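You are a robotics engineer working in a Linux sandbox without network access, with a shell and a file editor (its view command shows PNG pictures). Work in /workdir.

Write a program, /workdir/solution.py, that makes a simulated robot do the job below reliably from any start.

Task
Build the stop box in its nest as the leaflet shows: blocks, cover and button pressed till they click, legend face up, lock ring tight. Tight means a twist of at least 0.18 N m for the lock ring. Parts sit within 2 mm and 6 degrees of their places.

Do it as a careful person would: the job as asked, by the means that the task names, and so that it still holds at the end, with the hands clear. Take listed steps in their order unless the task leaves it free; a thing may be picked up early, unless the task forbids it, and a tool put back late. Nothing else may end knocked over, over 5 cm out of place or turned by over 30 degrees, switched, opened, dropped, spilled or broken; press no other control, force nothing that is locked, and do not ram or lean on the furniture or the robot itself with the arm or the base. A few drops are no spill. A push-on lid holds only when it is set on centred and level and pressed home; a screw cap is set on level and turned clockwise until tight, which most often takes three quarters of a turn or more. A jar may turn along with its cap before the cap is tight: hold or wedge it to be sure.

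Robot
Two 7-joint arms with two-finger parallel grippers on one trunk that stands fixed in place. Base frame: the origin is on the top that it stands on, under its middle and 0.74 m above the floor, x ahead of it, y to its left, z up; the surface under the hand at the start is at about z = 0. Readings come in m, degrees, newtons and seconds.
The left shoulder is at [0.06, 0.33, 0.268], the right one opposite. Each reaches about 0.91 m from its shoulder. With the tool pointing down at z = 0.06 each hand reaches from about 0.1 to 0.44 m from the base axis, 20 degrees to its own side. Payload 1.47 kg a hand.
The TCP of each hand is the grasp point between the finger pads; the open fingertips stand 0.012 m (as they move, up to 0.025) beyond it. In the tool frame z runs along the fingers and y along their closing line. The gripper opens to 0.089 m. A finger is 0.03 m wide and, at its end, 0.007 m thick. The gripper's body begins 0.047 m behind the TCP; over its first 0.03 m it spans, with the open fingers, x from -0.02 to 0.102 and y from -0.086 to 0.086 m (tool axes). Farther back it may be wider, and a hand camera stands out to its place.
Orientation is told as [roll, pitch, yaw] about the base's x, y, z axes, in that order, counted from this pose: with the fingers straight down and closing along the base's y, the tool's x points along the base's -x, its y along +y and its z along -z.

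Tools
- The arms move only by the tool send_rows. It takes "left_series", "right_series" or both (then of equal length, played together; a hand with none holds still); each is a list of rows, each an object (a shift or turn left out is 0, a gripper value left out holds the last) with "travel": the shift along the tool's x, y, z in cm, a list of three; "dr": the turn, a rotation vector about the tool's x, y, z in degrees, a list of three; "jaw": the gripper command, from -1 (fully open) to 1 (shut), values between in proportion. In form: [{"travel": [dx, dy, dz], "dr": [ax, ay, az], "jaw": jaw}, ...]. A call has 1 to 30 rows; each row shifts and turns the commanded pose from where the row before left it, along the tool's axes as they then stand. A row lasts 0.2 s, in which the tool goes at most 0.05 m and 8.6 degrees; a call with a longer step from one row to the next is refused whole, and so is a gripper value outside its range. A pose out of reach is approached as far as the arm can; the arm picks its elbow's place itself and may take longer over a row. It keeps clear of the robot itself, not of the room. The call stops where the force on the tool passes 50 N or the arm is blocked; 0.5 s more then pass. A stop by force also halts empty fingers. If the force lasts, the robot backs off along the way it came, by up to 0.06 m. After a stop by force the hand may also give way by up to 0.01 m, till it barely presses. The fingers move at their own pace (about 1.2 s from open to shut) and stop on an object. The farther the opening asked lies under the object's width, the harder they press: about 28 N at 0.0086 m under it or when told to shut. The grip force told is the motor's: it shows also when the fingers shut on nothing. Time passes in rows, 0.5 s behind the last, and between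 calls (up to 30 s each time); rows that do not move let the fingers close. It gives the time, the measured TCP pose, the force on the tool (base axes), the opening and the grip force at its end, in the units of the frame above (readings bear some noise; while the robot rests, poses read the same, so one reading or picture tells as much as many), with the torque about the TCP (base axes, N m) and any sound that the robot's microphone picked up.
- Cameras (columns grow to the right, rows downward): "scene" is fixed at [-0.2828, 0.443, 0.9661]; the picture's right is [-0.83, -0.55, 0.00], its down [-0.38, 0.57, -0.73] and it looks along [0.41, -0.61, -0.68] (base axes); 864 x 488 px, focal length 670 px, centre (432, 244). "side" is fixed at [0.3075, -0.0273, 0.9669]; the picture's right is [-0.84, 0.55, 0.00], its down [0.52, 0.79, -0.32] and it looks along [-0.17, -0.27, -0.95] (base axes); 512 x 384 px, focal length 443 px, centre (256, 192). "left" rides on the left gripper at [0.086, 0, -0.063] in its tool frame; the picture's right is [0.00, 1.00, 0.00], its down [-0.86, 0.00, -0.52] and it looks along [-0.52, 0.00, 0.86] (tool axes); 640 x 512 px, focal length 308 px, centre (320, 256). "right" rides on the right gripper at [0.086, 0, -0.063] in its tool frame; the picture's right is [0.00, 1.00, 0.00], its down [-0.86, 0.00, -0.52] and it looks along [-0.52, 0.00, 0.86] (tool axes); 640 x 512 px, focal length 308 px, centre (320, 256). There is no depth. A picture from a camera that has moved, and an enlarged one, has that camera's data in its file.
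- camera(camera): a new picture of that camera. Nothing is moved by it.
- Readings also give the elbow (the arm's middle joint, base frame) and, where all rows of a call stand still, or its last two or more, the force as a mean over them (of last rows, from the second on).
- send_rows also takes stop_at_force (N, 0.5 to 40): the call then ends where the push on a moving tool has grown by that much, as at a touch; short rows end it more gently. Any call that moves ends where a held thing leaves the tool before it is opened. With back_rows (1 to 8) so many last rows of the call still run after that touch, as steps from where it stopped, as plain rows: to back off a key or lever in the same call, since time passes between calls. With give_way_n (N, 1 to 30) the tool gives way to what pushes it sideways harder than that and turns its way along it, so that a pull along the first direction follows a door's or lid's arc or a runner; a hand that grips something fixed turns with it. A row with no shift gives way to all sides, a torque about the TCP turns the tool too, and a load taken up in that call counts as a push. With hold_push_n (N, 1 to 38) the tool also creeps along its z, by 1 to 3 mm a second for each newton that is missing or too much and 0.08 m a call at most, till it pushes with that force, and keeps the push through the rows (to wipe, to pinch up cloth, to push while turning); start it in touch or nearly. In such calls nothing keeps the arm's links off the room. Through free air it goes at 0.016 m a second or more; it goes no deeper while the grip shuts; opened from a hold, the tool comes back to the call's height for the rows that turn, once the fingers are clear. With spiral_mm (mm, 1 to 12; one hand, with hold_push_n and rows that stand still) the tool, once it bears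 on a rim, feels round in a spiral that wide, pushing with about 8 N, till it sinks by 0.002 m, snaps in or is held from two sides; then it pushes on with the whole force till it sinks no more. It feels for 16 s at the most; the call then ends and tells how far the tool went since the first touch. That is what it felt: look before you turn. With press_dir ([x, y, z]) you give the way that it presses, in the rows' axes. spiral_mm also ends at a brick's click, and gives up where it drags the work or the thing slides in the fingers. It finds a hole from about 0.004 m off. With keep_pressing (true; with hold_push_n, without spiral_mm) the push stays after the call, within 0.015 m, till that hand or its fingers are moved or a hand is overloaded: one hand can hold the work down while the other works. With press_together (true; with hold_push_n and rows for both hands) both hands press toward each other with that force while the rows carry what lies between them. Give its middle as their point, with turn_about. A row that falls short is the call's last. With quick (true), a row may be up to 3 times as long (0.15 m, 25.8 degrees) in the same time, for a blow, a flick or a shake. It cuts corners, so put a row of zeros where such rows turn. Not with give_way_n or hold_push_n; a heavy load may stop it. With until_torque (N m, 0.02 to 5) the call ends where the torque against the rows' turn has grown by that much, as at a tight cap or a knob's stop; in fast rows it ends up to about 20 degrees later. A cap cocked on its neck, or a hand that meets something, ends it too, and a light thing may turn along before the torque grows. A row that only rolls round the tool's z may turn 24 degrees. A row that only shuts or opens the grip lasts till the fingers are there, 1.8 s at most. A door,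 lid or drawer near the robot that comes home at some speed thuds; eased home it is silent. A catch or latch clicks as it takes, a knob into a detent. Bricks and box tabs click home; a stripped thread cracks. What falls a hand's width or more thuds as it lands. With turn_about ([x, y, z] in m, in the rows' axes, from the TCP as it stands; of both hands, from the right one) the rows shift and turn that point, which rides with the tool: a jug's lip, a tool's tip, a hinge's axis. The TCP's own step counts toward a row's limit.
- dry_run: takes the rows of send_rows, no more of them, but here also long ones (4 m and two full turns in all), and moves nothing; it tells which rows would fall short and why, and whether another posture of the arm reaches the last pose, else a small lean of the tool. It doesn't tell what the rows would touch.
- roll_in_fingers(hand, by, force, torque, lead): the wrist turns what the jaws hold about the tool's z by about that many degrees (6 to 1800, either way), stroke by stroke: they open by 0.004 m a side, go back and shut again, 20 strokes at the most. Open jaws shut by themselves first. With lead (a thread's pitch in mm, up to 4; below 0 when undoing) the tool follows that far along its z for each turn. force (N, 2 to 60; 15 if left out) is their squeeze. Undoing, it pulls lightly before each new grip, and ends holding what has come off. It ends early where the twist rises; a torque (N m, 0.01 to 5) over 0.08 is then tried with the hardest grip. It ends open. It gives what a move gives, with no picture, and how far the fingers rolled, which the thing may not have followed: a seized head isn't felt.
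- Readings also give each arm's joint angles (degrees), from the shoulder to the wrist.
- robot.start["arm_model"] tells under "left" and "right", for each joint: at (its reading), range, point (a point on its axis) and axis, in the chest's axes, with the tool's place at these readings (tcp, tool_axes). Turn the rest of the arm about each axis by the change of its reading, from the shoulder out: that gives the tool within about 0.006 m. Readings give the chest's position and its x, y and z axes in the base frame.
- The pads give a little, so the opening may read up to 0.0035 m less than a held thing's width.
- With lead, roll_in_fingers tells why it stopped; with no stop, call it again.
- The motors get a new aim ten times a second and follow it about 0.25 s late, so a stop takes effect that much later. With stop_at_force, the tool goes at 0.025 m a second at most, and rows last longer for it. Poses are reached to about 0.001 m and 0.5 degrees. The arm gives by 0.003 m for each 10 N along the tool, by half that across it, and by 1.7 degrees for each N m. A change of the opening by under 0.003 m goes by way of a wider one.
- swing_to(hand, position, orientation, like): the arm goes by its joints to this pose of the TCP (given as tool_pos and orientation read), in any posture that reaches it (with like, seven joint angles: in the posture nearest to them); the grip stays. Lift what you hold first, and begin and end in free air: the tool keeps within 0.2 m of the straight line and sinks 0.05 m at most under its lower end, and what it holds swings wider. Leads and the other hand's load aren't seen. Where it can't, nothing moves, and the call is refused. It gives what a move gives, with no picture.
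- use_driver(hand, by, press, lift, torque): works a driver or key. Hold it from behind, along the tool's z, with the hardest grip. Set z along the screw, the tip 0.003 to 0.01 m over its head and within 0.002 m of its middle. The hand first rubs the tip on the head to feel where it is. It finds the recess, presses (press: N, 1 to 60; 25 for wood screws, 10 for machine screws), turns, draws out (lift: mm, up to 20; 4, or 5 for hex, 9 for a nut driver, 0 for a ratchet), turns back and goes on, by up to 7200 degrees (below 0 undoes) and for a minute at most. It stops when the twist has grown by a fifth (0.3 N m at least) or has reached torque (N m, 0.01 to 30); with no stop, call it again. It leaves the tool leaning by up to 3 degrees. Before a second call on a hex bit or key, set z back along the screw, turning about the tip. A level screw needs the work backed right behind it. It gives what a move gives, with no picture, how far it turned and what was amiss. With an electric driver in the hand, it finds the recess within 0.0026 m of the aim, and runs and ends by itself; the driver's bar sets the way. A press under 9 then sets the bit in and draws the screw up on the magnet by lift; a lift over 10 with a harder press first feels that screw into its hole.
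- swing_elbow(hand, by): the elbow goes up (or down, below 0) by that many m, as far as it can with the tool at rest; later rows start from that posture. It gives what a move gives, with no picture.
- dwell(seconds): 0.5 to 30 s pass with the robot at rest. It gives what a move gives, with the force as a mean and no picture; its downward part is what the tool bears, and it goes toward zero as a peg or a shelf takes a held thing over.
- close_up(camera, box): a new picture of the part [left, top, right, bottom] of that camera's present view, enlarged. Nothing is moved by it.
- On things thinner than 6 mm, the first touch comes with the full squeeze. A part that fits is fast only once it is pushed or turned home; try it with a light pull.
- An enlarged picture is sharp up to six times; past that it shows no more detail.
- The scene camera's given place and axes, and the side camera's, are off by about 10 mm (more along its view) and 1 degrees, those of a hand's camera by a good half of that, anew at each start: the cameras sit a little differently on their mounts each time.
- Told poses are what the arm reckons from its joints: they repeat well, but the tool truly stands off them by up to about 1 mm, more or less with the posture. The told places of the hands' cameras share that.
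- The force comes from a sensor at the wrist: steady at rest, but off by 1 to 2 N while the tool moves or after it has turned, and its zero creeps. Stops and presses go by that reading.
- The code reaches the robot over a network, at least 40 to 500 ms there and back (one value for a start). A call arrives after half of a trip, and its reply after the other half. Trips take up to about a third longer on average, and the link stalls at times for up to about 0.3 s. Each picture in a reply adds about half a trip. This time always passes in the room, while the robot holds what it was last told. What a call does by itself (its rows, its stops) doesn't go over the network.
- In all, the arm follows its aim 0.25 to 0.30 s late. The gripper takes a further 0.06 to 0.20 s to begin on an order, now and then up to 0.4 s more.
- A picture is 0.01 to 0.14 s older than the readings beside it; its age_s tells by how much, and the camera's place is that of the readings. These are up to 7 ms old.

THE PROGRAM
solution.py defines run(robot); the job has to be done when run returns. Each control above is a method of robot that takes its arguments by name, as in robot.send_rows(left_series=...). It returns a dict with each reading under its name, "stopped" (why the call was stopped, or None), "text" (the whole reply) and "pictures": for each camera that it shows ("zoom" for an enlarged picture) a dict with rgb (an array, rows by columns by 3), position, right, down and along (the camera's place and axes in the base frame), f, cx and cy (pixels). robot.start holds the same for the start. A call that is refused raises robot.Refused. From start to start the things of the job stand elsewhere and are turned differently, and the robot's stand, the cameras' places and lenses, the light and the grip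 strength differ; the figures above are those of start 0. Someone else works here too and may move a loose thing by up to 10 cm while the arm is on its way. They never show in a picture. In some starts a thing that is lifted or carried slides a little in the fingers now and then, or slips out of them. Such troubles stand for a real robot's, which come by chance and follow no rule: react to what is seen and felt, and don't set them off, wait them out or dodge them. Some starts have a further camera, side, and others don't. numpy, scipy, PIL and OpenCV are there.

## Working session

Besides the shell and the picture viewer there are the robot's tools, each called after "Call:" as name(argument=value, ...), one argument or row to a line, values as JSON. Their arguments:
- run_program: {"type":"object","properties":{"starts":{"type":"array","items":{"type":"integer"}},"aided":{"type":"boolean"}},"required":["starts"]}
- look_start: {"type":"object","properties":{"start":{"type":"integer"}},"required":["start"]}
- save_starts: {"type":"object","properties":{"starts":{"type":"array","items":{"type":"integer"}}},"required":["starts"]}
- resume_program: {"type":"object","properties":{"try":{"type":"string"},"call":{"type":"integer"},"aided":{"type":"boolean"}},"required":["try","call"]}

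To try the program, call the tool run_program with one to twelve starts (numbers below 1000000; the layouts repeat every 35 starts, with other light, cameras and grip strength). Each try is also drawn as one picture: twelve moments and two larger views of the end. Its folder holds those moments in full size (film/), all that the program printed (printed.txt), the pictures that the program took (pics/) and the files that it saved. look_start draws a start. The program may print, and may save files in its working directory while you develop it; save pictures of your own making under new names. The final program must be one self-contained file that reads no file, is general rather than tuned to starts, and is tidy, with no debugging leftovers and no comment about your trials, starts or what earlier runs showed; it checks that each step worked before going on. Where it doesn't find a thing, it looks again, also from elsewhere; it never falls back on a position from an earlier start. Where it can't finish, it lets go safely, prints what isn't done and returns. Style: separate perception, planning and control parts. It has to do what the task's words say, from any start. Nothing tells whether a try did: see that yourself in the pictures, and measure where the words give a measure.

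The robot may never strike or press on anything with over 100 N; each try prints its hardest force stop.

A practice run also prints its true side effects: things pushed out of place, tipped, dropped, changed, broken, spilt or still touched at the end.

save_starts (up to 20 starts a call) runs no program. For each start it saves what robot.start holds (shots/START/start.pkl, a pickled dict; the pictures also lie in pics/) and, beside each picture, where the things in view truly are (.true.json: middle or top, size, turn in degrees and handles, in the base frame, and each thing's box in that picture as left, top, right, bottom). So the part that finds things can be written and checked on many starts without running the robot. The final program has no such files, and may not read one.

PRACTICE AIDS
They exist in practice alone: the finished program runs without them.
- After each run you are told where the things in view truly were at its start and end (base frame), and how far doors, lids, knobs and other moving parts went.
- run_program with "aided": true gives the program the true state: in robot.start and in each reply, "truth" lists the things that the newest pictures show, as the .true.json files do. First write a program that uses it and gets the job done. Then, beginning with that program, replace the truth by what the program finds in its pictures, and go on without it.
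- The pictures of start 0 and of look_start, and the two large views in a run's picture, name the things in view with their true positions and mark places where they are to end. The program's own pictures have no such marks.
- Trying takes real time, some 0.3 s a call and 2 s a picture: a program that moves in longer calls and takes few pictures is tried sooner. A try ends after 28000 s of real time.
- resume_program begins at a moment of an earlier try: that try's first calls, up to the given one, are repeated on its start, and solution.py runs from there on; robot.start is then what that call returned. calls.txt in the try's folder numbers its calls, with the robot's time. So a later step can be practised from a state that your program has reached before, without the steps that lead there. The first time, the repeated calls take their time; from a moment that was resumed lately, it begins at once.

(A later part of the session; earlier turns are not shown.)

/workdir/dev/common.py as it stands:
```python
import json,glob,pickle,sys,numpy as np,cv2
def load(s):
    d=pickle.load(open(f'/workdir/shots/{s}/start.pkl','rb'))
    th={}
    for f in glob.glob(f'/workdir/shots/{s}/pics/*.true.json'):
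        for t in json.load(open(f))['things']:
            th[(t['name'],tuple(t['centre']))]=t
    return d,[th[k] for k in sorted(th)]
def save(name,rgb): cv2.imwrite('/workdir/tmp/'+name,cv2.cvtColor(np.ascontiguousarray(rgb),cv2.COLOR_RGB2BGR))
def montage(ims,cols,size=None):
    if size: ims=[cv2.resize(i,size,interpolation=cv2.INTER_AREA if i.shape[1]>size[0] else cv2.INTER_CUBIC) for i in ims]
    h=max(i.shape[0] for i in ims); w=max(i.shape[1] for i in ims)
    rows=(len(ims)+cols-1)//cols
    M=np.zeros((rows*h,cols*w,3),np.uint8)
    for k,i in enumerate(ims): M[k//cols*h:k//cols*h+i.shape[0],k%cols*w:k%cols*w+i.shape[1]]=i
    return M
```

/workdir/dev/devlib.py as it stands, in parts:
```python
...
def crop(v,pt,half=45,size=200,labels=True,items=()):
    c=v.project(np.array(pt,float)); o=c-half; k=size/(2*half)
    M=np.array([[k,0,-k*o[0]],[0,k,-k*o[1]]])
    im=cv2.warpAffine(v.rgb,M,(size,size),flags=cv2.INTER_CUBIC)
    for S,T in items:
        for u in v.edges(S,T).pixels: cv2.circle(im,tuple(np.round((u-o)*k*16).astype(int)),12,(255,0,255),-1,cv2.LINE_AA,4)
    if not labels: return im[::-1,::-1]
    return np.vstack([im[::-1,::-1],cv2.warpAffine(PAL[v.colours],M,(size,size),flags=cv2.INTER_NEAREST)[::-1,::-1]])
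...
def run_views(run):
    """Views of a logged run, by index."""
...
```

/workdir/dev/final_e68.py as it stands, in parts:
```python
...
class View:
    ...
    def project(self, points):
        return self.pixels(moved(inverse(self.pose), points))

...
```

```bash
cd /workdir && cat src/25_kinds.py src/30_find.py src/35_room.py
```

```text
# ======================================================================================
# The things of the job
# ======================================================================================

@dataclass
class Grip:
    """How a part is held to fit it: where the fingertips go and to which side the camera stands, in its frame."""
    tips: tuple
    side: float
    width: float

    @property
    def tool(self):
        return hand_at(*self.tips, self.side) @ shift(z=-fingertip(self.width))


@dataclass
class Faces:
    """Two opposite faces by which a part can be moved. Their frame lies midway, with y from one to the other."""
    frame: np.ndarray
    width: float
    size: tuple

    @cached_property
    def points(self):
        x, z = np.mgrid[-0.45:0.45:7j, -0.45:0.45:7j].reshape(2, -1)
        return moved(self.frame, np.c_[x * self.size[0], 0 * x, z * self.size[1]])


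def diameters(height, width, size):
    return [Faces(shift(z=height) @ turn(z=angle), width, size) for angle in range(0, 180, 15)]


@dataclass(eq=False)
class Kind:
    """A kind of thing: how it looks and how it is held."""
    name: str
    solid: Solid
    colours: tuple = ()  # the main one first
    channels: np.ndarray = None
    period: int = 0  # the least turn about its z axis that leaves its shape the same; 0 for a round one
    grips: tuple = ()
    faces: tuple = ()
    flip: np.ndarray = None  # a half turn that leaves its outline about the same
    rolls: tuple = (np.eye(4),)  # other turns that hardly change its outline
    marks: tuple = ()  # points that look dark and tell its sides apart, the ways they face, and the marks' width
    lettered: bool = False
    thin: bool = False
    steady: float = 6  # the lean from which it safely settles upright
    supports: tuple = (0,)  # the heights at which it may be laid out
    weight: float = 0.1  # N

    def period_at(self, pose):
        """The least turn on the table that leaves it the same as it lies."""
        return self.period if abs(pose[2, 2]) > 0.999 else 360

    def alike(self, pose):
        """The poses in which it fills the same space."""
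        return [pose @ turn(z=angle) for angle in range(0, 360, self.period or 15)]

    def turn_between(self, first, second):
        """The angle between two poses, leaving out turns that do not change its outline."""
        return min(angle_between(first, pose) for side in (second, second @ self.flip) for pose in self.alike(side))


@dataclass(eq=False)
class Thing:
    kind: Kind
    pose: np.ndarray
    exact: bool = False  # whether the pose was measured from several sides

    @property
    def middle(self):
        return moved(self.pose, self.kind.solid.middle)

    @property
    def cloud(self):
        return moved(self.pose, self.kind.solid.cloud)

    def contains(self, point):
        local = np.r_[moved(inverse(self.pose), point), 1]
        return any((planes @ local).max() < 0 for planes in self.kind.solid.planes)


def flip_at(height):
    return shift(z=2 * height) @ turn(x=180)


def dots(xs, ys, z, facing=UP):
    points = np.array([(x, y, z) for x in xs for y in ys], float)
    return points, np.tile(facing, (len(points), 1))


def dots_round(radius, height):
    points = lathe((radius, height), sides=16)
    return points, points * (1, 1, 0) / radius + (0, 0, 0.3)


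def dark_marks(width, *groups):
    return *(np.vstack(column) for column in zip(*groups)), width


BLOCK_TRAITS = dict(
    grips=[Grip((7, 0, 31), 0, 34)],
    faces=[Faces(shift(z=20), 34, (12, 40)), Faces(shift(z=20) @ turn(z=90), 12, (34, 40)),
           Faces(shift(z=22) @ turn(x=90), 43, (5, 8))],
    flip=flip_at(20.2),
    marks=dark_marks(0, dots((-1, 1), (-2, 2), 44),
                     *(dots([2.5 * way], (-2, 0, 2), 42, (way, 0, 0)) for way in (1, -1)),
                     *(dots((-1.2, 0, 1.2), [4 * way], 42, (0, way, 0)) for way in (1, -1))))
KINDS = {kind.name: kind for kind in (
    Kind("nest", NEST, (WHITE, GREY, DARK), HUE, 90, weight=0.7),
    Kind("stand", STAND, (DARK,), weight=0),
    Kind("rim", RIM, channels=BRIGHTNESS),
    Kind("slot", SLOT, channels=BRIGHTNESS),
    Kind("red block", BLOCK, (RED,), HUE, 180, **BLOCK_TRAITS),
    Kind("green block", BLOCK, (GREEN,), HUE, 180, **BLOCK_TRAITS),
    Kind("gland", GLAND, (DARK, GREY, SHADE), BRIGHTNESS, 360,
         grips=[Grip((8.5, 0, 10.5), side, 26.2) for side in (180, 0)],
         faces=[Faces(shift(z=10.3), 26, (9, 20)), Faces(shift(8, 0, 10.3) @ turn(x=90), 20.5, (25, 11)),
                Faces(shift(12.2, 0, 10.1) @ turn(z=90), 33.8, (7, 7))],
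         rolls=[shift(z=10.25) @ turn(x=angle) @ shift(z=-10.25) for angle in range(0, 180, 15)],
         flip=flip_at(10.25), marks=dark_marks(1.5, dots((-1.9, 1.9), range(-8, 9, 2), 0, (0, 0, -1)))),
    Kind("cover", COVER, (YELLOW,), HUE, 90, weight=0.55, steady=36,
         grips=[Grip((0, 0, 14), 0, 68)], faces=[Faces(shift(z=20) @ turn(z=angle), 68, (40, 26)) for angle in (0, 90)],
         flip=flip_at(19.3), marks=dark_marks(0, dots_round(11.1, 41))),
    Kind("legend", LEGEND, (YELLOW,), HUE, 0,
         grips=[Grip((0, 0, -1.5), 0, 58)], faces=diameters(1.5, 58, (6, 3)), flip=flip_at(1.45), supports=(16, 0),
         lettered=True, thin=True, steady=78,
         marks=dark_marks(1.5, dots(np.arange(-15.5, 15, 2), (20.5, 22), 2.9),
                          dots(np.arange(-8.5, 10, 2), (-21.5, -18.5), 2.9))),
    Kind("ring", RING, (DARK, GREY, SHADE), BRIGHTNESS, 0,
         grips=[Grip((0, 0, 3), 0, 32.8)], faces=diameters(5, 32.8, (5, 10)), flip=flip_at(5)),
    Kind("button", BUTTON, (RED,), HUE, 0,
         grips=[Grip((0, 0, 10), 0, 39.6)], faces=diameters(17, 39.6, (5, 9)),
         flip=flip_at(17.5), marks=dark_marks(11, dots((-2, 2), (-2, 2), 0, (0, 0, -1)))))}


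# ======================================================================================
# Perception: finding things by their colour and outline
# ======================================================================================

LEAST_MATCH = 0.52


def overlap(view, kind, pose):
    """How well a thing's silhouette agrees with the patch of its colour, from 0 to 1; None if hidden."""
    middle = moved(pose, kind.solid.middle)
    scale, pixel = view.scale(middle), view.project(middle)
    if not view.inside(pixel):
        return None
    half = int(1.5 * scale * kind.solid.radius) + 5
    corner = pixel.astype(int) - half
    colours = cv2.warpAffine(view.colours, np.c_[np.eye(2), -corner], (2 * half, 2 * half),
                             flags=cv2.INTER_NEAREST, borderValue=HIDDEN)
    shape = view.silhouette(kind.solid, pose, corner, colours.shape)
    seen, own = shape & (colours != HIDDEN), np.any([colours == colour for colour in kind.colours], axis=0)
    if seen.sum() < 0.7 * shape.sum():
        return None
    return (own & seen).sum() / (seen | own & grown(shape, 2 + 0.25 * half)).sum()


def match(views, kind, pose):
    """The mean overlap in the views that show the place. Of several views two must; one may disagree."""
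    overlaps = sorted(share for share in (overlap(view, kind, pose) for view in views) if share is not None)
    overlaps = overlaps[len(overlaps) > 2:]
    return sum(overlaps) / max(len(overlaps), min(len(views), 2))


def patches(view, kind):
    """The middles of the patches of a kind's colour that have a fitting size and lie on the table."""
    _, patch, boxes, middles = cv2.connectedComponentsWithStats(np.isin(view.colours, kind.colours).view(np.uint8))
    for index in np.flatnonzero(boxes[1:, 4] > 25) + 1:
        across = 2 * kind.solid.radius * view.scale(view.on_level(middles[index], 10))
        if 0.3 < boxes[index, 2:4].max() / across < 1.5:
            left, top, width, height = boxes[index, :4]
            window = np.s_[max(top - 8, 0):top + height + 8, max(left - 8, 0):left + width + 8]
            own = patch[window] == index
            if np.mean(np.isin(view.colours[window][grown(own, 7) & ~grown(own, 3)], (TABLE, SHADE))) > 0.3:
                yield middles[index]


def settle(views, kind, pose):
    """Turns and shifts a thing on the table to where it matches the views best."""
    def altered(x, y, angle):
        middle = moved(pose, kind.solid.middle)
        return shift(*middle + (x, y, 0)) @ turn(z=angle) @ shift(*-middle) @ pose

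    period = kind.period_at(pose)
    best, pose = max(((match(views, kind, altered(0, 0, angle)), altered(0, 0, angle))
                      for angle in np.arange(0, period or 1, 15)), key=SCORE)
    for step in (4, 2, 1):
        steps = step * np.diag([1, 1, 3])[:3 if period else 2]
        for _ in range(6):
            score, nearby = max(((match(views, kind, altered(*move)), altered(*move)) for move in (*steps, *-steps)),
                                key=SCORE)
            if score <= best:
                break
            best, pose = score, nearby
    return best, pose


def candidates(views, kind):
    """Each place where a thing of this kind may lie, with its match."""
    for support in kind.supports:
        tried, rest = [], shift(z=support)
        middle = moved(rest, kind.solid.middle)
        for view in views:
            for pixel in patches(view, kind):
                place = view.on_level(pixel, middle[2])
                pose = shift(*place - middle) @ rest
                if all(np.linalg.norm(place - other) > 12 for other in tried) and match(views, kind, pose) > 0.15:
                    tried.append(place)
                    score, pose = settle(views, kind, pose)
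                    if score > LEAST_MATCH:
                        yield score, Thing(kind, pose)


def find_things(views, wanted, known=()):
    """The best matches for a list of kinds, each at a place of its own, away from the known things."""
    def together(first, second):
        return apart(first.middle, second.middle) < 22

    places = []
    for score, thing in sorted((pair for kind in dict.fromkeys(wanted) for pair in candidates(views, kind)),
                               key=SCORE, reverse=True):
        if not any(together(thing, other) for other in known):
            place = next((place for place in places if any(together(thing, other) for _, other in place.values())), {})
            if not place:
                places.append(place)
            thing.score = score  #D
            place.setdefault(thing.kind, (score, thing))
    scores = np.array([[place.get(kind, [0])[0] for place in places] for kind in wanted])
    return [places[column][wanted[row]][1] for row, column in zip(*linear_sum_assignment(-scores ** 2))
            if scores[row, column]]


class Room:
    """What stands on the table besides the job's things: the space that no picture has shown to be empty."""
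    CELL, LEVEL, TALLEST, WALL = 8, 12, 300, 600

    def __init__(self, views, things):
        self.cells = np.moveaxis(np.mgrid[-160:800:self.CELL, -880:600:self.CELL], 0, -1).astype(float)
        self.heights = np.full(self.cells.shape[:2], self.TALLEST)
        for view in views:
            self.carve(view, self.clear_pixels(view, things))
        if views:
            beyond = (self.cells[..., 0] > 520) | (self.cells[..., 1] < -650)  # where no hand has been
            self.heights[beyond & (self.heights == self.TALLEST)] = self.WALL
        lowest = ndimage.minimum_filter(self.heights, 3)
        layers = [np.insert(self.cells[(lowest <= level) & (level <= self.heights)], 2, level, axis=1)
                  for level in range(self.LEVEL, self.WALL + 1, self.LEVEL)]
        self.cloud = np.vstack([TRUNK.cloud, *layers])  # of its surface only
        self.core = ndimage.minimum_filter(self.heights, 7) * bool(views)

    def cell(self, points):
        index = np.round((points[..., :2] - self.cells[0, 0]) / self.CELL).astype(int)
        return tuple(np.clip(index, 0, np.subtract(self.heights.shape, 1)).T)

    def height_at(self, point):
        return self.heights[self.cell(point)]

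    def buries(self, points):
        """Whether any of the points lies deep inside something that is higher than the parts."""
        return np.any(self.core[self.cell(points)] > np.maximum(points[..., 2], 100))

    def forget(self, thing):
        """Clears the bump that a part left in the map while it was not known."""
        if self.height_at(thing.middle) > 0:
            reach = thing.kind.solid.radius + 15
            self.cloud = self.cloud[np.linalg.norm((self.cloud - thing.middle) * (1, 1, 0.4), axis=1) > reach]

    @staticmethod
    def clear_pixels(view, things):
        """Where a view shows the table with its white tape, or a known thing with its shadow."""
        scale = view.focal / view.pose[2, 3]
        clear = ~closed(view.colours != TABLE, 4)
        for thing in things:
            clear |= grown(view.silhouette(thing.kind.solid, thing.pose), 8 * scale)
        clear |= closed(clear, 18 * scale) & np.isin(view.colours, (WHITE, GREY, DARK))
        return closed(clear, 6 * scale) & (view.colours != HIDDEN)

    def carve(self, view, clear):
        for level in range(0, self.TALLEST, self.LEVEL):
            pixels = view.project(np.insert(self.cells, 2, level, axis=2)).round().astype(int)
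            empty = view.inside(pixels) & (self.heights > level)
            empty[empty] = clear[pixels[empty][:, 1], pixels[empty][:, 0]]
            self.heights[empty] = level
```

```bash
cd /workdir && cat src/36_measure.py src/70_job.py
```

```text
# ======================================================================================
# Perception: exact poses from close views
# ======================================================================================

def plainness(seen, solid, reach):
    """The mean strength of the edges within reach (mm) of a solid's, over pairs of a view and its pose there."""
    strengths = []
    for view, pose in seen:
        edges, pixels = view.edges(solid, pose), np.ceil(reach * view.scale(moved(pose, solid.middle)))
        if len(edges.points):
            strengths += list(edge_strengths(view, edges, np.arange(-pixels, pixels + 0.1, 0.5), BRIGHTNESS).max(1))
    return np.minimum(strengths, 15).sum() / max(len(strengths), 1)


def calibrate(camera, nest, near, far):
    """Finds how the camera sits on the hand, from views of the nest with the hand turned both ways.

    Returns the pose of the nest, with x toward the slot of the base, and the share of edges met.
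    """
    def mount(values):
        return CAMERA_MOUNT @ motion(values[:6])

    def plate(values):
        return nest @ shift(*values[6:8]) @ turn(z=values[8])

    def base(values):
        return plate(values) @ shift(*values[9:11]) @ turn(z=values[11])

    def in_camera(view, place, values):
        """High over the nest the arm has another posture, and truly stands a little elsewhere than it reckons."""
        tool = shift(*values[12:]) @ view.tool if view.tool[2, 3] > 100 else view.tool
        return inverse(tool @ mount(values)) @ place(values)

    def sights(views, solid, place, channels, **options):
        return [Sight(view, solid, partial(in_camera, view, place), channels, **options) for view in views]

    spread, values = (5, 5, 8, 0.5, 0.5, 0.5, 15, 15, 5, 0.5, 0.5, 0.5, 0.7, 0.7), None
    outlines = sights(near, NEST, plate, HUE) + sights(far, NEST, plate, HUE, slack=2.0)
    for reach in (15, 12, 10, 8, 6, 4, 3, 2, 1.2, 1, 0.7, 0.5, 0.5):
        rims = sights(near, RIM, base, BRIGHTNESS) if reach < 1.5 else []
        values, shares = fit_edges(outlines + rims, spread, [reach], values)
        camera.mount = mount(values)

    def inner_edges(side):
        seen = [(view, view.pose @ in_camera(view, base, values) @ side) for view in near]
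        return plainness(seen, SLOT, 0.8) * plainness(seen, RIBS, 1.5)

    side = max((turn(z=angle) for angle in (0, 90, 180, 270)), key=inner_edges)
    camera.debug = values, np.sort([inner_edges(turn(z=a)) for a in (0, 90, 180, 270)])  #D
    return plate(values) @ side, np.mean(shares[:len(near)])


FIXED = 0.01


def table_spread(kind, pose):
    """How far a fit may move a thing that lies on the table."""
    return 2, 2, FIXED, FIXED, FIXED, 6 if kind.period_at(pose) else FIXED


def fit_pose(view, kind, pose, spread, reaches, frame=None, screens=()):
    """Moves a thing till its edges fit a view; returns the share of them that were met, and its pose.

    spread is how far it is expected to shift along the axes of a frame and to turn about them.
    """
    frame = shift(*moved(pose, kind.solid.middle)) if frame is None else frame
    back, rest = inverse(view.pose) @ frame, inverse(frame) @ pose
    sight = Sight(view, kind.solid, lambda values: back @ motion(values) @ rest, kind.channels, screens)
    values, shares = fit_edges([sight], spread, reaches)
    note("fit", kind.name, values, round(shares[0], 2))  #D
    return shares[0], frame @ motion(values) @ rest


def edge_contrasts(view, thing, shifts, step, screens=()):
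    """For each shift of a thing and each point of its edges: the change of colour over a step (mm) to both sides."""
    edges = view.edges(thing.kind.solid, thing.pose, screens)
    if not len(edges.points):
        return np.zeros((len(shifts), 1))
    pixels = view.project(moved(thing.pose, edges.points) + shifts[:, None])
    across = step * view.scale(thing.middle) * edges.normals
    change = sample(view.smooth, pixels + across) - sample(view.smooth, pixels - across)
    return np.sqrt(np.minimum(np.linalg.norm(change @ thing.kind.channels.T, axis=2), 50))


def level_shifts(reach, count):
    return np.mgrid[-reach:reach:count * 1j, -reach:reach:count * 1j, :1].reshape(3, -1).T


def snap_to_edges(views, kind, pose, step=5):
    """Shifts and turns a thing on the table to where its edges meet the strongest ones of the pictures."""
    middle, shifts, options = moved(pose, kind.solid.middle), level_shifts(9, 19), []
    for angle in range(0, kind.period_at(pose) or 1, step):
        turned = shift(*middle) @ turn(z=angle) @ shift(*-middle) @ pose
        scores = sum(edge_contrasts(view, Thing(kind, turned), shifts, 0.7).mean(1) for view in views)
        options.append((scores.max(), shift(*shifts[scores.argmax()]) @ turned))
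    return max(options, key=SCORE)[1]


def measure_on_table(view, thing):
    """The exact pose of a thing that lies about where it was last seen, or None if it does not."""
    kind = thing.kind
    score, pose = settle([view], kind, thing.pose)
    note("settle", kind.name, round(score, 2), pose[:2, 3] - thing.pose[:2, 3])  #D
    if score < LEAST_MATCH:
        return None
    share, pose = fit_pose(view, kind, snap_to_edges([view], kind, pose), table_spread(kind, pose), (1.5, 1, 0.7, 0.5))
    return pose if share > 0.4 else None


def measure_in_hand(view, kind, held):
    """The pose of a held part in the tool's frame; it may have slid and swung between the pads."""
    pads = view.tool @ shift(z=fingertip(view.gap) - 6)
    share, pose = 0, None
    for across, along, swing, reaches in ((0.1, 1, 0.25, (1.5,)), (0.2, 4, 1, (5, 3, 2)), (6, 8, 10, (8, 6, 4, 3, 2))):
        if share < 0.85:
            spread = across, 0.3, along, 0.25, swing, 0.25
            fit = fit_pose(view, kind, view.tool @ held, spread, (*reaches, 1.2, 0.7, 0.4), pads)
            share, pose = fit if fit[0] > share + 0.1 else (share, pose)
    return inverse(view.tool) @ pose if share > 0.35 else None


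def measure_box(view, nest, landmarks, things):
    """The pose of the box, which has a little play in its nest, from the edges of its landmarks.

    The landmarks, and the things that may hide them, are given as they stand when the box is centred.
    """
    shifts = level_shifts(3.3, 23)
    contrasts = np.hstack([edge_contrasts(view, mark, shifts, 0.4, screens_of(things, mark)) for mark in landmarks])
    start = shift(*shifts[np.argmax(contrasts.mean(1) - 0.03 * (shifts ** 2).sum(1))]) @ nest

    def box(values):
        return start @ shift(*values[:2]) @ turn(z=values[2])

    def place(mark, values):
        return inverse(view.pose) @ box(values) @ inverse(nest) @ mark.pose

    sights = [Sight(view, mark.kind.solid, partial(place, mark), mark.kind.channels, screens_of(things, mark))
              for mark in landmarks]
    values, shares = fit_edges(sights, (0.6, 0.6, 0.6), (0.8, 0.6, 0.4))
    note("box", view.tool[:3, :3].T @ (box(values) - nest)[:3, 3], "yaw %.1f" % values[2], np.array(shares))  #D
    return box(values) if max(shares) > 0.45 else nest


def screens_of(things, but):
    """The solids that may hide a thing."""
    return [(thing.kind.solid, thing.pose) for thing in things
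            if thing.kind is not but.kind or distance(thing.pose, but.pose) > 8]


def is_at(thing, pose, proud=5):
    """Whether a part is at a place, or at most so proud of it, as nearly as pictures tell."""
    offset, period = inverse(pose) @ thing.pose, thing.kind.period
    return np.hypot(*offset[:2, 3]) < 3.5 and -5 < offset[2, 3] < max(proud, 5) and lean(offset) < 6 \
        and not (period and abs(wrap(heading(offset), period)) > 6)


def fit_on_seat(view, thing, things):
    spread = (1.5, 1.5, 0.4 if thing.kind.thin else 2, FIXED, FIXED, 2 if thing.kind.period else FIXED)
    return fit_pose(view, thing.kind, thing.pose, spread, (2, 1.2, 0.7, 0.4), screens=screens_of(things, thing))


def sits_there(view, thing, things):
    """Whether a view shows a part at its place among other things, with any lettering on top."""
    share, pose = fit_on_seat(view, thing, things)
    blank = thing.kind.lettered and read_marks([view], thing.kind, pose)[0] < -0.22
    return share > 0.45 and not blank and is_at(Thing(thing.kind, pose), thing.pose)


def lettering_turn(view, thing, things):
    """How far a seated part's lettering is turned from where it should be; None if the view does not show it."""
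    seen, pose = read_marks([view], thing.kind, fit_on_seat(view, thing, things)[1])
    note("lettering", seen, heading(pose))  #D
    return heading(inverse(thing.pose) @ pose) if seen > 0.1 else None


# ======================================================================================
# Control: the steps of the leaflet
# ======================================================================================

def round_about(radius, count):
    """Offsets to try one after another: the middle, then a ring round it."""
    angles = np.linspace(-np.pi, np.pi, count, endpoint=False)
    return [(0, 0), *zip(radius * np.cos(angles), radius * np.sin(angles))]


@dataclass
class Seat:
    """Where a part goes, in the frame of the box, and how it is brought there."""
    kind: Kind
    pose: np.ndarray
    side: float  # toward which the hand's camera is to stand; None if the part may not be turned for that
    clear: float  # the height over the seat from which the part is aimed
    short_by: float  # a part that stops higher than this over the seat has caught on an edge
    opening: float  # the gap of the fingers as they let go
    lowest: float = -2  # the height over the seat down to which the hand feels for it
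    seems_farther: float = 0  # how much farther from the camera than it is the held part looks, by its rounded edges
    follow_up: object = None  # what is done to the part once the fingers have let go


class Assembly:
    """Fits the parts one by one."""
    POCKETS = -16.2, 0, 16.2
    PITCH = 1.5  # of the ring's thread
    TIGHT = 0.25  # N m

    def __init__(self, hands, nest):
        self.hands, self.arm = hands, hands.arms["right"]
        self.nest = nest
        self.outward = self.arm.chain.bearing(nest) - heading(nest)
        self.landmarks = [Thing(KINDS["rim"], nest), Thing(KINDS["slot"], nest)]
        self.clicks_due = 0
        self.presses = []
        self.ring_twist = 0

    def steps(self):
        """What fits each of the parts, in their order."""
        return [partial(self.fit_block, pocket=pocket) for pocket in self.POCKETS] + [
            self.fit_gland, self.fit_cover, self.fit_legend, self.fit_ring, self.fit_button]

    def place(self, seat):
        """Brings a part onto its seat, wherever it lies or falls on the way; returns it as it sits."""
        planner, seated = self.hands.planner, Thing(seat.kind, self.nest @ seat.pose)
        planner.tried.clear()
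        for _ in range(24):
            try:
                if self.try_placing(seat, seated):
                    planner.fixed.append(seated)
                    return seated
            except Mishap as mishap:
                print(f"Trying again: {mishap}.")
                note("MISHAP", mishap)  #D
        raise Unfinished(f"the {seat.kind.name} could not be fitted")

    def try_placing(self, seat, seated):
        """Tells whether the part has got onto its seat; it may first have to be set down and taken anew."""
        hands = self.hands
        if hands.load:
            hands.put_aside()
        self.press_till_clicked()
        thing = hands.find(seated)
        if is_at(thing, seated.pose, seat.short_by):
            hands.planner.loose.remove(thing)
            if not seat.follow_up:
                return True
        elif hands.pick_up(thing, seated.pose if seat.side is None else None):
            self.set_in(seat)
        else:
            return False
        if seat.follow_up:
            seat.follow_up()
        if not self.sees(seated):
            hands.astray.append(seated)
            raise Mishap(f"the {seat.kind.name} is not seen on its seat")
        return True

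    def set_in(self, seat):
        """Puts the carried part on its seat and lets go."""
        hands, load, pose = self.hands, self.hands.load, seat.pose
        if seat.side is not None:
            pose = min(seat.kind.alike(pose), key=lambda pose: abs(wrap(heading(load.tool_for(pose)) - seat.side)))
        if not hands.travel(shift(z=seat.clear + 15) @ load.tool_for(self.nest @ pose)):
            raise Mishap("the hand did not get over the box")
        if not any(self.insert(seat, pose, round_about(*ring)) for ring in ((0.75, 2), (0.9, 4), (1.4, 6), (2, 6))):
            raise Mishap(f"the {seat.kind.name} did not go in")
        hands.release(seat.opening)
        hands.rise(min(seat.clear + 10, 50))

    def sees(self, thing):
        view = self.arm.look(thing.middle, 50)
        log_truth(self.hands, thing.kind, thing.pose)  #D
        return sits_there(view, thing, self.hands.planner.fixed)

    def aim_at(self, seat, pose):
        """Holds the part over a pose in the box, and finds from two pictures where the tool has to go."""
        hands, arm, load = self.hands, self.arm, self.hands.load
        hands.move(shift(z=seat.clear) @ load.tool_for(self.nest @ pose), step=5, stop_at_force=4)
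        below = arm.look(moved(self.nest, (0, 0, 40)), 56)
        view = arm.look(moved(arm.pose @ load.held, load.kind.solid.middle), max(load.kind.solid.radius + 8, 36))
        held = measure_in_hand(view, load.kind, load.held)
        if held is None:
            load.upright = False
        else:
            load.held = held
        if held is None or load.askew:
            raise Mishap(f"the {load.kind.name} does not sit in the fingers as it should")
        parts = [thing for thing in hands.planner.fixed if thing.kind.grips] + [Thing(load.kind, below.tool @ held)]
        box = measure_box(below, self.nest, self.landmarks, parts)
        log_aim(hands, view, held, box)  #D
        return load.tool_for(box @ pose) @ shift(x=-seat.seems_farther)

    def insert(self, seat, pose, offsets):
        """Lowers the part; where it catches on an edge, it is tried a little beside. Tells whether it went in."""
        hands, arm, tool = self.hands, self.arm, self.aim_at(seat, pose)
        clicks, weight = self.clicks(), arm.weigh()
        for offset in offsets:
            goal = shift(z=seat.lowest) @ tool @ shift(*offset)
            hands.move(at_height(goal, arm.aim[2, 3]))
            hands.move(goal, step=2, stop_at_force=3)
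            note("insert", np.array(offset), "short by %.1f" % (arm.pose[2, 3] - tool[2, 3]))  #D
            if arm.pose[2, 3] < tool[2, 3] + seat.short_by:
                return True
            arm.weigh()
            if self.clicks() > clicks:
                return True
            hands.rise(3)
            if hands.lifts_box(weight):
                hands.move(goal, step=1, stop_at_force=8)
                note("ENGAGED", "short by %.1f" % (arm.pose[2, 3] - tool[2, 3]))  #D
                return True
            if self.clicks() < clicks:
                break
        hands.move(shift(z=seat.clear) @ tool, step=15)
        if self.clicks() < clicks:
            raise Mishap("an earlier part has sprung out")
        return False

    def clicks(self):
        """How many parts have been heard to click home and have stayed there."""
        return self.arm.sounds.count("snap") - self.arm.sounds.count("pop")

    def all_clicked(self):
        return self.clicks() >= self.clicks_due

    def click_home(self, tips, gap):
        """Presses on the last part till it has clicked, and on earlier ones if one of them has sprung out."""
        self.clicks_due += 1
        self.presses.append((tips, gap))
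        self.press_till_clicked()

    def press_till_clicked(self):
        """Presses lightly, at one spot after another, till every part that has been fitted has clicked."""
        for spot in round_about(1, 4):
            for tips, gap in reversed(self.presses):
                if not self.all_clicked():
                    self.press(shift(*spot) @ tips, gap, (2, 3, 4, 6, 8), lambda _: self.all_clicked())
        if not self.all_clicked():
            raise Unfinished("a part does not click home")

    def press(self, tips, gap, forces, done, proud=6):
        """Presses with the fingertips on a part that stands at most so proud, ever harder, letting go in between.

        Each press tells how far below the given place the fingertips got. It ends once done accepts that depth, and
        returns the last one.
        """
        hands, arm, touch = self.hands, self.arm, self.nest @ tips @ shift(z=-fingertip(gap) - 1)
        above = shift(z=proud) @ touch
        if distance(arm.aim, above) > 70 or angle_between(arm.aim, above) > 15:
            if not hands.travel(shift(z=20) @ above, gap):
                raise Unfinished("the hand did not get over the box")
        elif arm.aim[2, 3] < above[2, 3]:
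            hands.rise(above[2, 3] - arm.aim[2, 3])
        arm.set_gap(gap)
        arm.follow(at_height(above, arm.aim[2, 3]), above, step=10)
        for force in forces:
            arm.follow(shift(z=-12) @ touch, step=1, stop_at_force=force)
            depth = touch[2, 3] - arm.pose[2, 3]
            note("press", force, "at %.1f" % -depth)  #D
            hands.rise(5)
            if done(depth):
                break
            arm.follow(at_height(touch, arm.aim[2, 3]))
        hands.rise(19 + proud)
        return depth

    def fit_block(self, kind, pocket):
        self.landmarks.append(self.place(Seat(kind, shift(pocket, 0, 10), side=0, clear=48, short_by=3.5, opening=44)))
        self.click_home(hand_at(pocket + 7, 0, 51, 0), 14)

    def fit_gland(self, kind):
        self.place(Seat(kind, shift(32.5, 0, 14.5), side=None, clear=52, short_by=17.5, opening=34, lowest=13,
                        seems_farther=0.4, follow_up=self.push_gland))

    def push_gland(self):
        """Pushes the gland down its slot with the shut fingers."""
        side = 180 * round(heading(inverse(self.nest) @ self.arm.aim) / 180)
        self.press(hand_at(41.5, 0, 35.2, side), 0, (5, 10, 16), lambda depth: depth > -1.6, proud=20)

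    def fit_cover(self, kind):
        cover = self.place(Seat(kind, shift(z=29), side=self.outward, clear=45, short_by=3.5, opening=84,
                                seems_farther=0.7))
        self.landmarks, self.presses = [cover], []
        self.click_home(hand_at(0, 0, 62, self.outward + wrap(45 - self.outward, 90)), 62)

    def fit_legend(self, kind):
        self.place(Seat(kind, shift(z=62), side=None, clear=34, short_by=6, opening=70, seems_farther=0.25))

    def fit_ring(self, kind):
        ring = self.place(Seat(kind, shift(z=74), side=self.outward, clear=24, short_by=1.5, opening=44, lowest=-4,
                               follow_up=partial(self.try_thread, kind)))
        self.square_legend()
        self.screw_ring()
        ring.pose = at_height(ring.pose, 65)
        if not self.sees(ring):
            raise Unfinished("the lock ring is not down on the legend")
        self.press_till_clicked()

    def try_thread(self, kind):
        """Presses lightly on the ring. Its thread catches one way up only, so one that sinks is turned over."""
        if self.press(hand_at(0, 0, 84, self.outward), 25, [2], lambda _: True) > 5:
            self.hands.take_for_flipped(Thing(kind, self.nest @ shift(z=65), exact=True))
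            raise Mishap("the thread of the ring did not catch")

    def over_box(self, height, wrist, gap):
        """Brings the hand over the middle of the box, with the wrist joint at about that angle."""
        tool = hand_at(*self.nest[:2, 3], height, self.arm.chain.bearing(self.nest) - wrist)
        if not self.hands.travel(tool, gap):
            raise Unfinished("the hand did not get over the box")

    def reach_round(self, width, tips, wrist):
        """Brings the open fingers round a part on the cover, with their tips at that height once they grip it."""
        self.over_box(tips + fingertip(width) + 25, wrist, width + 11)
        if not self.arm.follow(shift(z=-25) @ self.arm.aim, step=5, stop_at_force=5):
            raise Unfinished("the fingers did not get round a part on the cover")

    def square_legend(self):
        """Turns the legend back if it is askew; it is loose until the ring is tight."""
        arm, things = self.arm, self.hands.planner.fixed
        legend = next(thing for thing in things if thing.kind.lettered)
        for wrist in (0, 50, -50, 100):
            self.over_box(145, wrist, 69)
            askew = lettering_turn(arm.look(legend.middle, 42), legend, things)
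            if askew is not None:
                if abs(askew) < 3:
                    return
                self.reach_round(58, 63, -askew / 2)
                arm.set_gap(54)
                arm.roll(askew, abs(askew) / np.ceil(abs(askew) / 8))
                arm.set_gap(69)

    def screw_ring(self):
        """Runs the ring down its thread in light strokes, and tightens it once it resists."""
        arm, turned, resistance = self.arm, 0, 0.09
        self.reach_round(33, 77, -108)
        while turned < 3600:
            start = arm.aim
            arm.set_gap(29)
            free = arm.roll(216, 24, sink=0.1, until_torque=resistance)
            turned += (heading(start) - heading(arm.aim) + 20) % 360 - 20
            height = max(77 - turned * self.PITCH / 360, 68.5)
            arm.set_gap(44)
            if free and turned < 2600:
                arm.roll(-216, 24)
                arm.follow(at_height(start, height + fingertip(33)))
                continue
            self.reach_round(33, height, 0)
            if self.tighten():
                self.hands.rise(50)
                return
            turned, resistance = turned + 60, min(resistance + 0.04, 0.2)
            self.reach_round(33, height, -108)
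        raise Unfinished("the lock ring did not get tight")

    def tighten(self):
        """Turns the ring slowly with the hardest grip; tells whether the twist rose enough."""
        arm = self.arm
        slack = arm.twist
        arm.set_gap(0)
        arm.roll(45, 1.5, until_torque=0.18)
        for _ in range(14):
            if arm.twist - slack > self.TIGHT:
                break
            arm.roll(1.5, 1.5)
        twist = arm.twist
        arm.set_gap(44)
        note("tighten", slack, twist, arm.twist)  #D
        self.ring_twist = twist - (slack + arm.twist) / 2
        return self.ring_twist > 0.21

    def fit_button(self, kind):
        button = self.place(Seat(kind, shift(z=79), side=self.outward, clear=25, short_by=6, opening=52, lowest=3,
                                 seems_farther=0.8))
        self.click_home(hand_at(0, 0, 107, self.outward), 0)
        self.arm.set_gap(FULL_GAP)
        if not self.sees(button):
            raise Unfinished("the button is not down on its seat")


def run(robot):
    hands = Hands(robot)
    left_to_do = ["red block", "green block", "red block", "gland", "cover", "legend", "ring", "button"]
    try:
        hands.start()
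        assembly = Assembly(hands, hands.survey([KINDS[name] for name in left_to_do]))
        for fit in assembly.steps():
            note("STEP", left_to_do[0])  #D
            fit(KINDS[left_to_do[0]])
            del left_to_do[0]
        print(f"Built: {assembly.clicks()} parts clicked home, and the lock ring took {assembly.ring_twist:.2f} N m.")
    except Exception as trouble:
        note(traceback.format_exc() if not isinstance(trouble, Unfinished) else trouble)  #D
        print(f"Stopped: {trouble}. Not done: {', '.join(left_to_do)}.")
    finally:
        hands.withdraw()
```

```bash
cd /workdir && ls runs | tail -5 && ls runs/078* && cat dev/devlib.py && cat dev/t_side.py && cat dev/log.py && cat /tmp/tail.py
```

```text
077_start278
077_start279
077_start280
077_start281
078_start275
calls.txt
film
film.png
log.txt
pics
printed.txt
solution.py
views.pkl
import glob
from common import *
np.set_printoptions(precision=2,suppress=True,linewidth=170)
for _f in sorted(glob.glob('/workdir/src/[0-9]*.py')): exec(compile(open(_f).read(),_f,'exec'))
def pic_tool(p):
    T=np.eye(4); u,_,vt=np.linalg.svd(np.column_stack([p['right'],p['down'],p['along']])); T[:3,:3]=u@vt; T[:3,3]=np.array(p['position'])*1000
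    return T@inverse(CAMERA_MOUNT)
def draw(v,items,flip=True):
    im=np.ascontiguousarray(v.rgb.copy())
    for solid,pose,*scr in items:
        e=v.edges(solid,pose,*scr)
        for u,o in zip(e.pixels,e.outline): cv2.circle(im,tuple(np.round(u*16).astype(int)),14,(255,0,255) if o else (0,255,255),-1,cv2.LINE_AA,4)
    return im[::-1,::-1] if flip else im
class Cam(Camera):
    def __init__(s,m=None): Camera.__init__(s); s.mount=CAMERA_MOUNT if m is None else m
def LV(run,name,cam):
    d=pickle.load(open(f'/workdir/runs/{run}/{name}.pkl','rb')); return View(d,d['tool'],d['gap'],cam)
def things(run): return pickle.load(open(f'/workdir/runs/{run}/things.pkl','rb'))
def vec(T): return np.r_[T[:3,3],turn_between(np.eye(4),T)]
import os
RUN={int(p.split('start')[-1]):os.path.basename(p) for p in sorted(glob.glob('/workdir/runs/02[1-4]_start*'))}
def has(run,n): return os.path.exists(f'/workdir/runs/{run}/{n}.pkl')
def tpose(t): return shift(t['centre'][0]*1000,t['centre'][1]*1000,0)@turn(z=t['yaw'])
BUNDLE=pickle.load(open('/workdir/dev/bundle.pkl','rb'))
def truecam(s):
    c=Cam(CAMERA_MOUNT@motion(BUNDLE[s][:6])); c.learn_colours([LV(RUN[s],n,c) for n in ('s2','s3','s5')]); return c
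def true_parts(s):
    out=[]
    for t in things(RUN[s]):
        n=t['name']
        for key,name,solid in (('red contact','red block',BLOCK),('green contact','green block',BLOCK),('gland','gland',GLAND),('box cover','cover',COVER),('legend','legend',LEGEND),('lock ring','ring',RING),('mushroom','button',BUTTON),('box base','nest',NEST)):
            if key in n:
                T=tpose(t)
                if name=='gland': T=T@shift(-12,0,0)
                if name=='legend': T[2,3]=16
                if name=='cover': T[2,3]=0
                if not any(o[0]==name and distance(o[2],T)<8 for o in out): out.append((name,solid,T))
    return out
PAL=np.array([(150,200,170),(255,0,0),(0,120,0),(255,220,0),(60,60,200),(255,255,255),(30,70,70),(150,100,60),(0,0,0),(120,0,120)],np.uint8)
def crop(v,pt,half=45,size=200,labels=True,items=()):
    c=v.project(np.array(pt,float)); o=c-half; k=size/(2*half)
    M=np.array([[k,0,-k*o[0]],[0,k,-k*o[1]]])
    im=cv2.warpAffine(v.rgb,M,(size,size),flags=cv2.INTER_CUBIC)
    for S,T in items:
        for u in v.edges(S,T).pixels: cv2.circle(im,tuple(np.round((u-o)*k*16).astype(int)),12,(255,0,255),-1,cv2.LINE_AA,4)
    if not labels: return im[::-1,::-1]
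    return np.vstack([im[::-1,::-1],cv2.warpAffine(PAL[v.colours],M,(size,size),flags=cv2.INTER_NEAREST)[::-1,::-1]])
def chains():
    d,_=load(0); chest=shift(*np.multiply(d['chest position'],1000)); chest[:3,:3]=np.transpose(d['chest axes'])
    return {side:Chain(d['arm_model'][side],chest) for side in ('right','left')}
def note(*a):
    if VERBOSE: print(*a)
VERBOSE=False
def run_views(run):
    """Views of a logged run, by index."""
    d=f'/workdir/runs/{run}'; V=pickle.load(open(d+'/views.pkl','rb'))
    files=[f for f in sorted(glob.glob(d+'/pics/*.png'),key=lambda f:int(os.path.basename(f).split('_')[0])) if not os.path.basename(f).startswith('000')]
    def get(i,mount=None):
        v=V[i]; cam=Cam(V[-1]['mount'] if mount is None and v['side']=='right' else mount)
        cam.table_tint,cam.contrast=next((x['tint'] for x in V[::-1] if x['side']==v['side']))
        w=View(dict(v,rgb=cv2.imread(files[i])[...,::-1].copy()),v['tool'],v['gap'],cam); w.info=v; return w
    return V,get
from devlib import *
import re, sys
def cases(part=0,parts=1):
    seen=set(); n=0
    for d in sorted(glob.glob('/workdir/runs/*/views.pkl'),reverse=True):
        run=d.split('/')[-2]; s=int(run.split('start')[1])
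        if s in seen or int(run[:3]) in (72,73,75,76): continue
        L=open(f'/workdir/runs/{run}/log.txt').read().split('\n')
        idx=[i for i,l in enumerate(L) if l.startswith('calibrate')]
        if len(idx)!=2: continue
        vs=[int(l.split()[1]) for l in L[:idx[1]] if l.startswith('view ')]
        if len(vs)!=10: continue
        seen.add(s); n+=1
        if n%parts!=part: continue
        m=re.search(r'\[(.*?)\]',L[idx[0]]); p=np.array(m.group(1).split(),float)
        V,get=run_views(run); views=[get(i) for i in vs]; cam=views[0].camera
        for v in views: v.camera=cam
        yield run,shift(p[0],p[1],0)@turn(z=p[-1]),views[6:],views[:6],cam
B=[cuboid((-30, 30), (-30, 30), (6, 7))]
MID=Solid([],blanks=B,marks=[([(31.15,y,36) for y in (-7,7)],UP)],spacing=1)
RIBS=Solid([],blanks=WALLS,marks=[([(x,y,18.5) for y in (-14,14)],UP) for x in (-8.1,8.1)],spacing=1)
def strength(view,solid,pose,reach):
    e=view.edges(solid,pose)
    if not len(e.points): return np.zeros(0)
    r=np.ceil(reach*view.scale(pose[:3,3]+(0,0,30))) if reach else 2
    return edge_strengths(view,e,np.arange(-r,r+.1,0.5),BRIGHTNESS).max(1)
def calib(camera, nest, near, far, off):
    mount=lambda v: CAMERA_MOUNT @ motion(v[:6])
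    plate=lambda v: nest @ shift(*v[6:8]) @ turn(z=v[8])
    base=lambda v: plate(v) @ shift(*v[9:11]) @ turn(z=v[11])
    def sights(views, solid, place, channels, **options):
        return [Sight(view, solid, lambda v, tool=view.tool: inverse(shift(*v[12:]*(tool[2,3]>100)) @ tool @ mount(v)) @ place(v), channels, **options) for view in views]
    spread, values = (5, 5, 8, 0.5, 0.5, 0.5, 15, 15, 5, 0.5, 0.5, 0.5, off, off), None
    outlines = sights(near, NEST, plate, HUE) + sights(far, NEST, plate, HUE, slack=2.0)
    for reach in (15, 12, 10, 8, 6, 4, 3, 2, 1.2, 1, 0.7, 0.5, 0.5):
        rims = sights(near, RIM, base, BRIGHTNESS) if reach < 1.5 else []
        values, shares = fit_edges(outlines + rims, spread, [reach], values)
        camera.mount = mount(values)
    feats={}
    poses=lambda a:[(v,(shift(*-values[12:]) if v.tool[2,3]>100 else np.eye(4))@base(values)@turn(z=a)) for v in near]
    for name,solid,reach in (('slot',SLOT,0),('slot1',SLOT,0.8),('mid',MID,0.8),('ribs',RIBS,1.5)):
        feats[name]=[[strength(v,solid,p,reach) for v,p in poses(a)] for a in (0,90,180,270)]
    return dict(values=values,shares=shares[:4]+shares[-4:],feats=feats)
if __name__=='__main__':
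    out=[]
    for run,nest,near,far,cam in cases(int(sys.argv[1]),2):
        r=[run]
        for off in (0.001,0.7):
            cam.mount=CAMERA_MOUNT; r.append(calib(cam,nest,near,far,off))
        out.append(r)
    pickle.dump(out,open(f'/tmp/sides{sys.argv[1]}.pkl','wb')); print(len(out))


import pickle, time, traceback
np.set_printoptions(precision=2, suppress=True, linewidth=200)
LOG = open("log.txt", "w"); VIEWS = []; T0 = time.time()
def vec(T): return np.r_[T[:3, 3], heading(T)]
def note(*words): print(*words, file=LOG, flush=True)
def log_call(arm, control, arguments, reply):
    if control in ("camera", "close_up"): return
    extra = [l[:110] for l in reply["text"].split("\n") if l.startswith(("heard", "stopped"))]
    rows = arguments.get(arm.side + "_series", [])
    note("   ", reply["t"], arm.side[0], control[:5], len(rows), vec(arm.pose), "F", np.array(arm.reading("contact_force")), "tz", arm.twist,
         "gap %.1f" % arm.gap, arm.reading("grip_force"), "J", np.round(arm.reading("joint angles")).astype(int)[[1, 2, 3, 6]], *extra)
def log_view(arm, picture, tool):
    note("view", len(VIEWS))
    VIEWS.append(dict(f=picture["f"], cx=picture["cx"], cy=picture["cy"], tool=tool, gap=arm.gap, side=arm.side, mount=arm.camera.mount,
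                      tint=(arm.camera.table_tint, arm.camera.contrast), truth=arm.readings.get("truth")))
    pickle.dump(VIEWS, open("views.pkl", "wb"))
def log_things(hands):
    for t in hands.planner.loose: note("thing", t.kind.name, vec(t.pose), round(getattr(t, "score", 0), 2))
def log_truth(hands, kind, pose):
    key = {"red block": "red contact", "green block": "green contact", "cover": "box cover", "ring": "lock ring"}.get(kind.name, kind.name)
    c = moved(pose, kind.solid.middle); VIEWS[-1].setdefault("items", []).append((kind.name, pose)); pickle.dump(VIEWS, open("views.pkl", "wb"))
    ts = [t for t in hands.arm.readings.get("truth") or [] if key in t["name"]]
    if ts:
        t = min(ts, key=lambda t: np.linalg.norm(np.multiply(t["centre"], 1000) - c))
        note("truth", kind.name, "err", c - np.multiply(t["centre"], 1000), "yaw %.1f" % wrap(heading(pose) - t["yaw"], kind.period or 360), "tilt", t["tilt"], "lean %.1f" % lean(pose), t["foot_top_z"])
_run = run
def run(robot):
    try: _run(robot)
    except Exception: note(traceback.format_exc()); raise
    finally: note("real time %.0f" % (time.time() - T0))
def log_aim(hands, view, held, box):
    kind = hands.load.kind; log_truth(hands, kind, view.tool @ held)
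    truth = hands.arm.readings.get("truth") or []
    key = {"red block": "red contact", "green block": "green contact", "cover": "box cover", "ring": "lock ring"}.get(kind.name, kind.name)
    c = moved(view.tool @ held, kind.solid.middle); R = view.tool[:3, :3].T
    ts = [np.multiply(t["centre"], 1000) for t in truth if key in t["name"]]
    bs = [np.multiply(t["centre"], 1000) for t in truth if "box base" in t["name"]]
    if ts and bs:
        e = c - min(ts, key=lambda t: np.linalg.norm(t - c)); b = box[:3, 3] - bs[0]
        note("AIMERR", kind.name, "part", R @ e, "box", (R @ b)[:2], "rel", (R @ (b - e))[:2])

_place = Assembly.place
def place(self, seat):
    planner, seated = self.hands.planner, Thing(seat.kind, self.nest @ seat.pose)
    planner.tried.clear()
    for _ in range(6):
        try:
            if self.try_placing(seat, seated):
                planner.fixed.append(seated)
                return seated
        except Mishap as mishap:
            print(f"Trying again: {mishap}.")
            note("MISHAP", mishap)
    raise Unfinished(f"the {seat.kind.name} could not be fitted")
Assembly.place = place
```

```bash
cd /workdir && grep -n -v "^    \|^   option\|^   marks" runs/078_start275/log.txt | sed -n 1,40p; grep -n "STEP legend" runs/078_start275/log.txt; grep -v "^    " runs/078_start275/log.txt | sed -n '/STEP legend/,$p' | grep -v "option\|marks" | head -80
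```

```text
5:view 0
7:view 1
9:view 2
11:view 3
13:view 4
15:view 5
17:view 6
19:view 7
20:calibrate 0.8980263157894737 [ 232.28 -364.75    0.    -90.  ] (array([ -2.33,   3.06,  -0.15,  -0.35,  -0.86,   0.39, -12.08,   5.1 ,  -0.  ,  -0.06,  -0.33,   0.01]), [np.float32(38.519287), np.float32(172.04744), np.float32(926.8417), np.float32(1026.6719)])
23:view 8
30:view 9
31:calibrate 0.6915448805253888 [ 232.63 -364.66    0.    -90.03] (array([-3.09,  3.49, -0.48, -0.25, -0.72,  0.52, -0.09,  0.36, -0.03,  0.69, -0.36, -0.1 ]), [np.float32(250.84355), np.float32(599.0198), np.float32(1503.2131), np.float32(1935.5615)])
34:view 10
38:view 11
40:view 12
41:thing red block [ 218.28 -148.32    0.     51.  ] 0.71
42:thing green block [405.66 -88.76   0.   159.  ] 0.85
43:thing red block [  78.39 -159.37    0.    141.  ] 0.69
44:thing gland [ 281.63 -198.78    0.    -60.  ] 0.82
45:thing ring [ 329.54 -456.42    0.      0.  ] 0.66
46:thing button [ 162.71 -245.94    0.      0.  ] 0.93
47:STEP red block
48:GRASP red block right [ 218.28 -148.32    0.     51.  ] lean 0 tool [ 222.68 -142.88   54.36   51.  ] tilt 0 34 49 True cost -16
52:view 13
53:settle red block 0.82 [-1.  0.]
54:fit red block [ 0.6  -0.03 -0.   -0.   -0.    0.95] 1.0
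55:truth red block err [-1.12 -0.36 -0.  ] yaw -0.0 tilt 0 lean 0.0 [0.0, 0.044]
66:view 14
67:view 15
68:fit red block [-0.05 -0.24 -0.4  -0.1  -0.05  0.12] 0.86
69:ASKEW red block 0.2 [-0.05 -0.24 16.95]
70:box [0.03 0.18 0.  ] yaw -0.2 [1.   0.83]
71:truth red block err [-0.23  0.4   0.73] yaw -0.1 tilt 0 lean 0.5 [0.058, 0.102]
72:AIMERR red block part [-0.4   0.24 -0.73] box [-0.25  0.44] rel [0.16 0.2 ]
76:insert [0 0] short by 2.1
79:view 16
80:truth red block err [-0.36  0.54  0.  ] yaw -0.0 tilt 0 lean 0.0 [0.01, 0.054]
81:fit red block [ 0.33 -0.84  0.79 -0.    0.   -0.13] 0.97
82:STEP green block
83:GRASP green block right [405.66 -88.76   0.   159.  ] lean 0 tool [412.2  -91.27  54.36 -21.  ] tilt 0 34 49 True cost -15
404:STEP legend
STEP legend
LEAD legend [ 232.63 -364.66   63.45]
view 44
view 45
view 46
locate legend 0.67 flat 0.65 [ 226.77 -373.73   29.37] lean 94.5 90.0
view 47
view 48
view 49
view 50
view 51
LEAD legend [282.06 -78.09  19.  ]
view 52
view 53
view 54
locate legend 1.10 flat 0.51 [256.72 -59.66  17.21] lean 3.6 180.0
view 55
view 56
view 57
view 58
view 59
view 60
LEAD legend [ 430.49 -379.27   43.  ]
view 61
view 62
view 63
locate legend 0.98 flat 0.72 [ 430.49 -379.65   48.57] lean 80.2 90.0
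LEAD legend [ 439.57 -247.26   35.  ]
view 64
view 65
view 66
locate legend 0.53 flat 0.55 [ 442.33 -252.24   33.92] lean 105.7 90.0
LEAD legend [278.83 -55.88   3.  ]
view 67
view 68
view 69
locate legend 1.25 flat 0.56 [256.59 -59.27  17.71] lean 1.0 180.0
LEAD legend [256.59 -59.27  17.71]
view 70
view 71
view 72
locate legend 1.22 flat 0.62 [256.91 -59.82  18.01] lean 1.1 180.0
the legend was not found
real time 535
```

```bash
cd /workdir/dev && cat > /tmp/v.py <<'E'
from devlib import *
V,get=run_views('078_start275')
ims=[]
for i in (0,1,2,3,4,5):
    v=get(i); ims.append(crop(v,(256.7,-59.5,18),60,240))
a=np.hstack(ims)
ims=[]
for i in (52,53,54,67,68,69):
    v=get(i); c=v.project(np.array((256.7,-59.5,18.))); ims.append(crop(v,(256.7,-59.5,18),110,240))
b=np.hstack(ims)
cv2.imwrite('/tmp/o.png',np.vstack([a,b])[...,::-1])
for i in (52,67):
    v=get(i); c=v.project(np.array((256.7,-59.5+20,19.))).astype(int); print(v.smooth[c[1],c[0]], v.camera.table_tint, v.camera.contrast)
E
PYTHONPATH=.:$PYTHONPATH python3 /tmp/v.py
```

```text
[254.6  254.88 252.67] (np.float64(-0.24499999999999994), np.float64(-0.05499999999999994)) 0.25000000000000006
[254.98 254.82 171.83] (np.float64(-0.24499999999999994), np.float64(-0.05499999999999994)) 0.25000000000000006
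```

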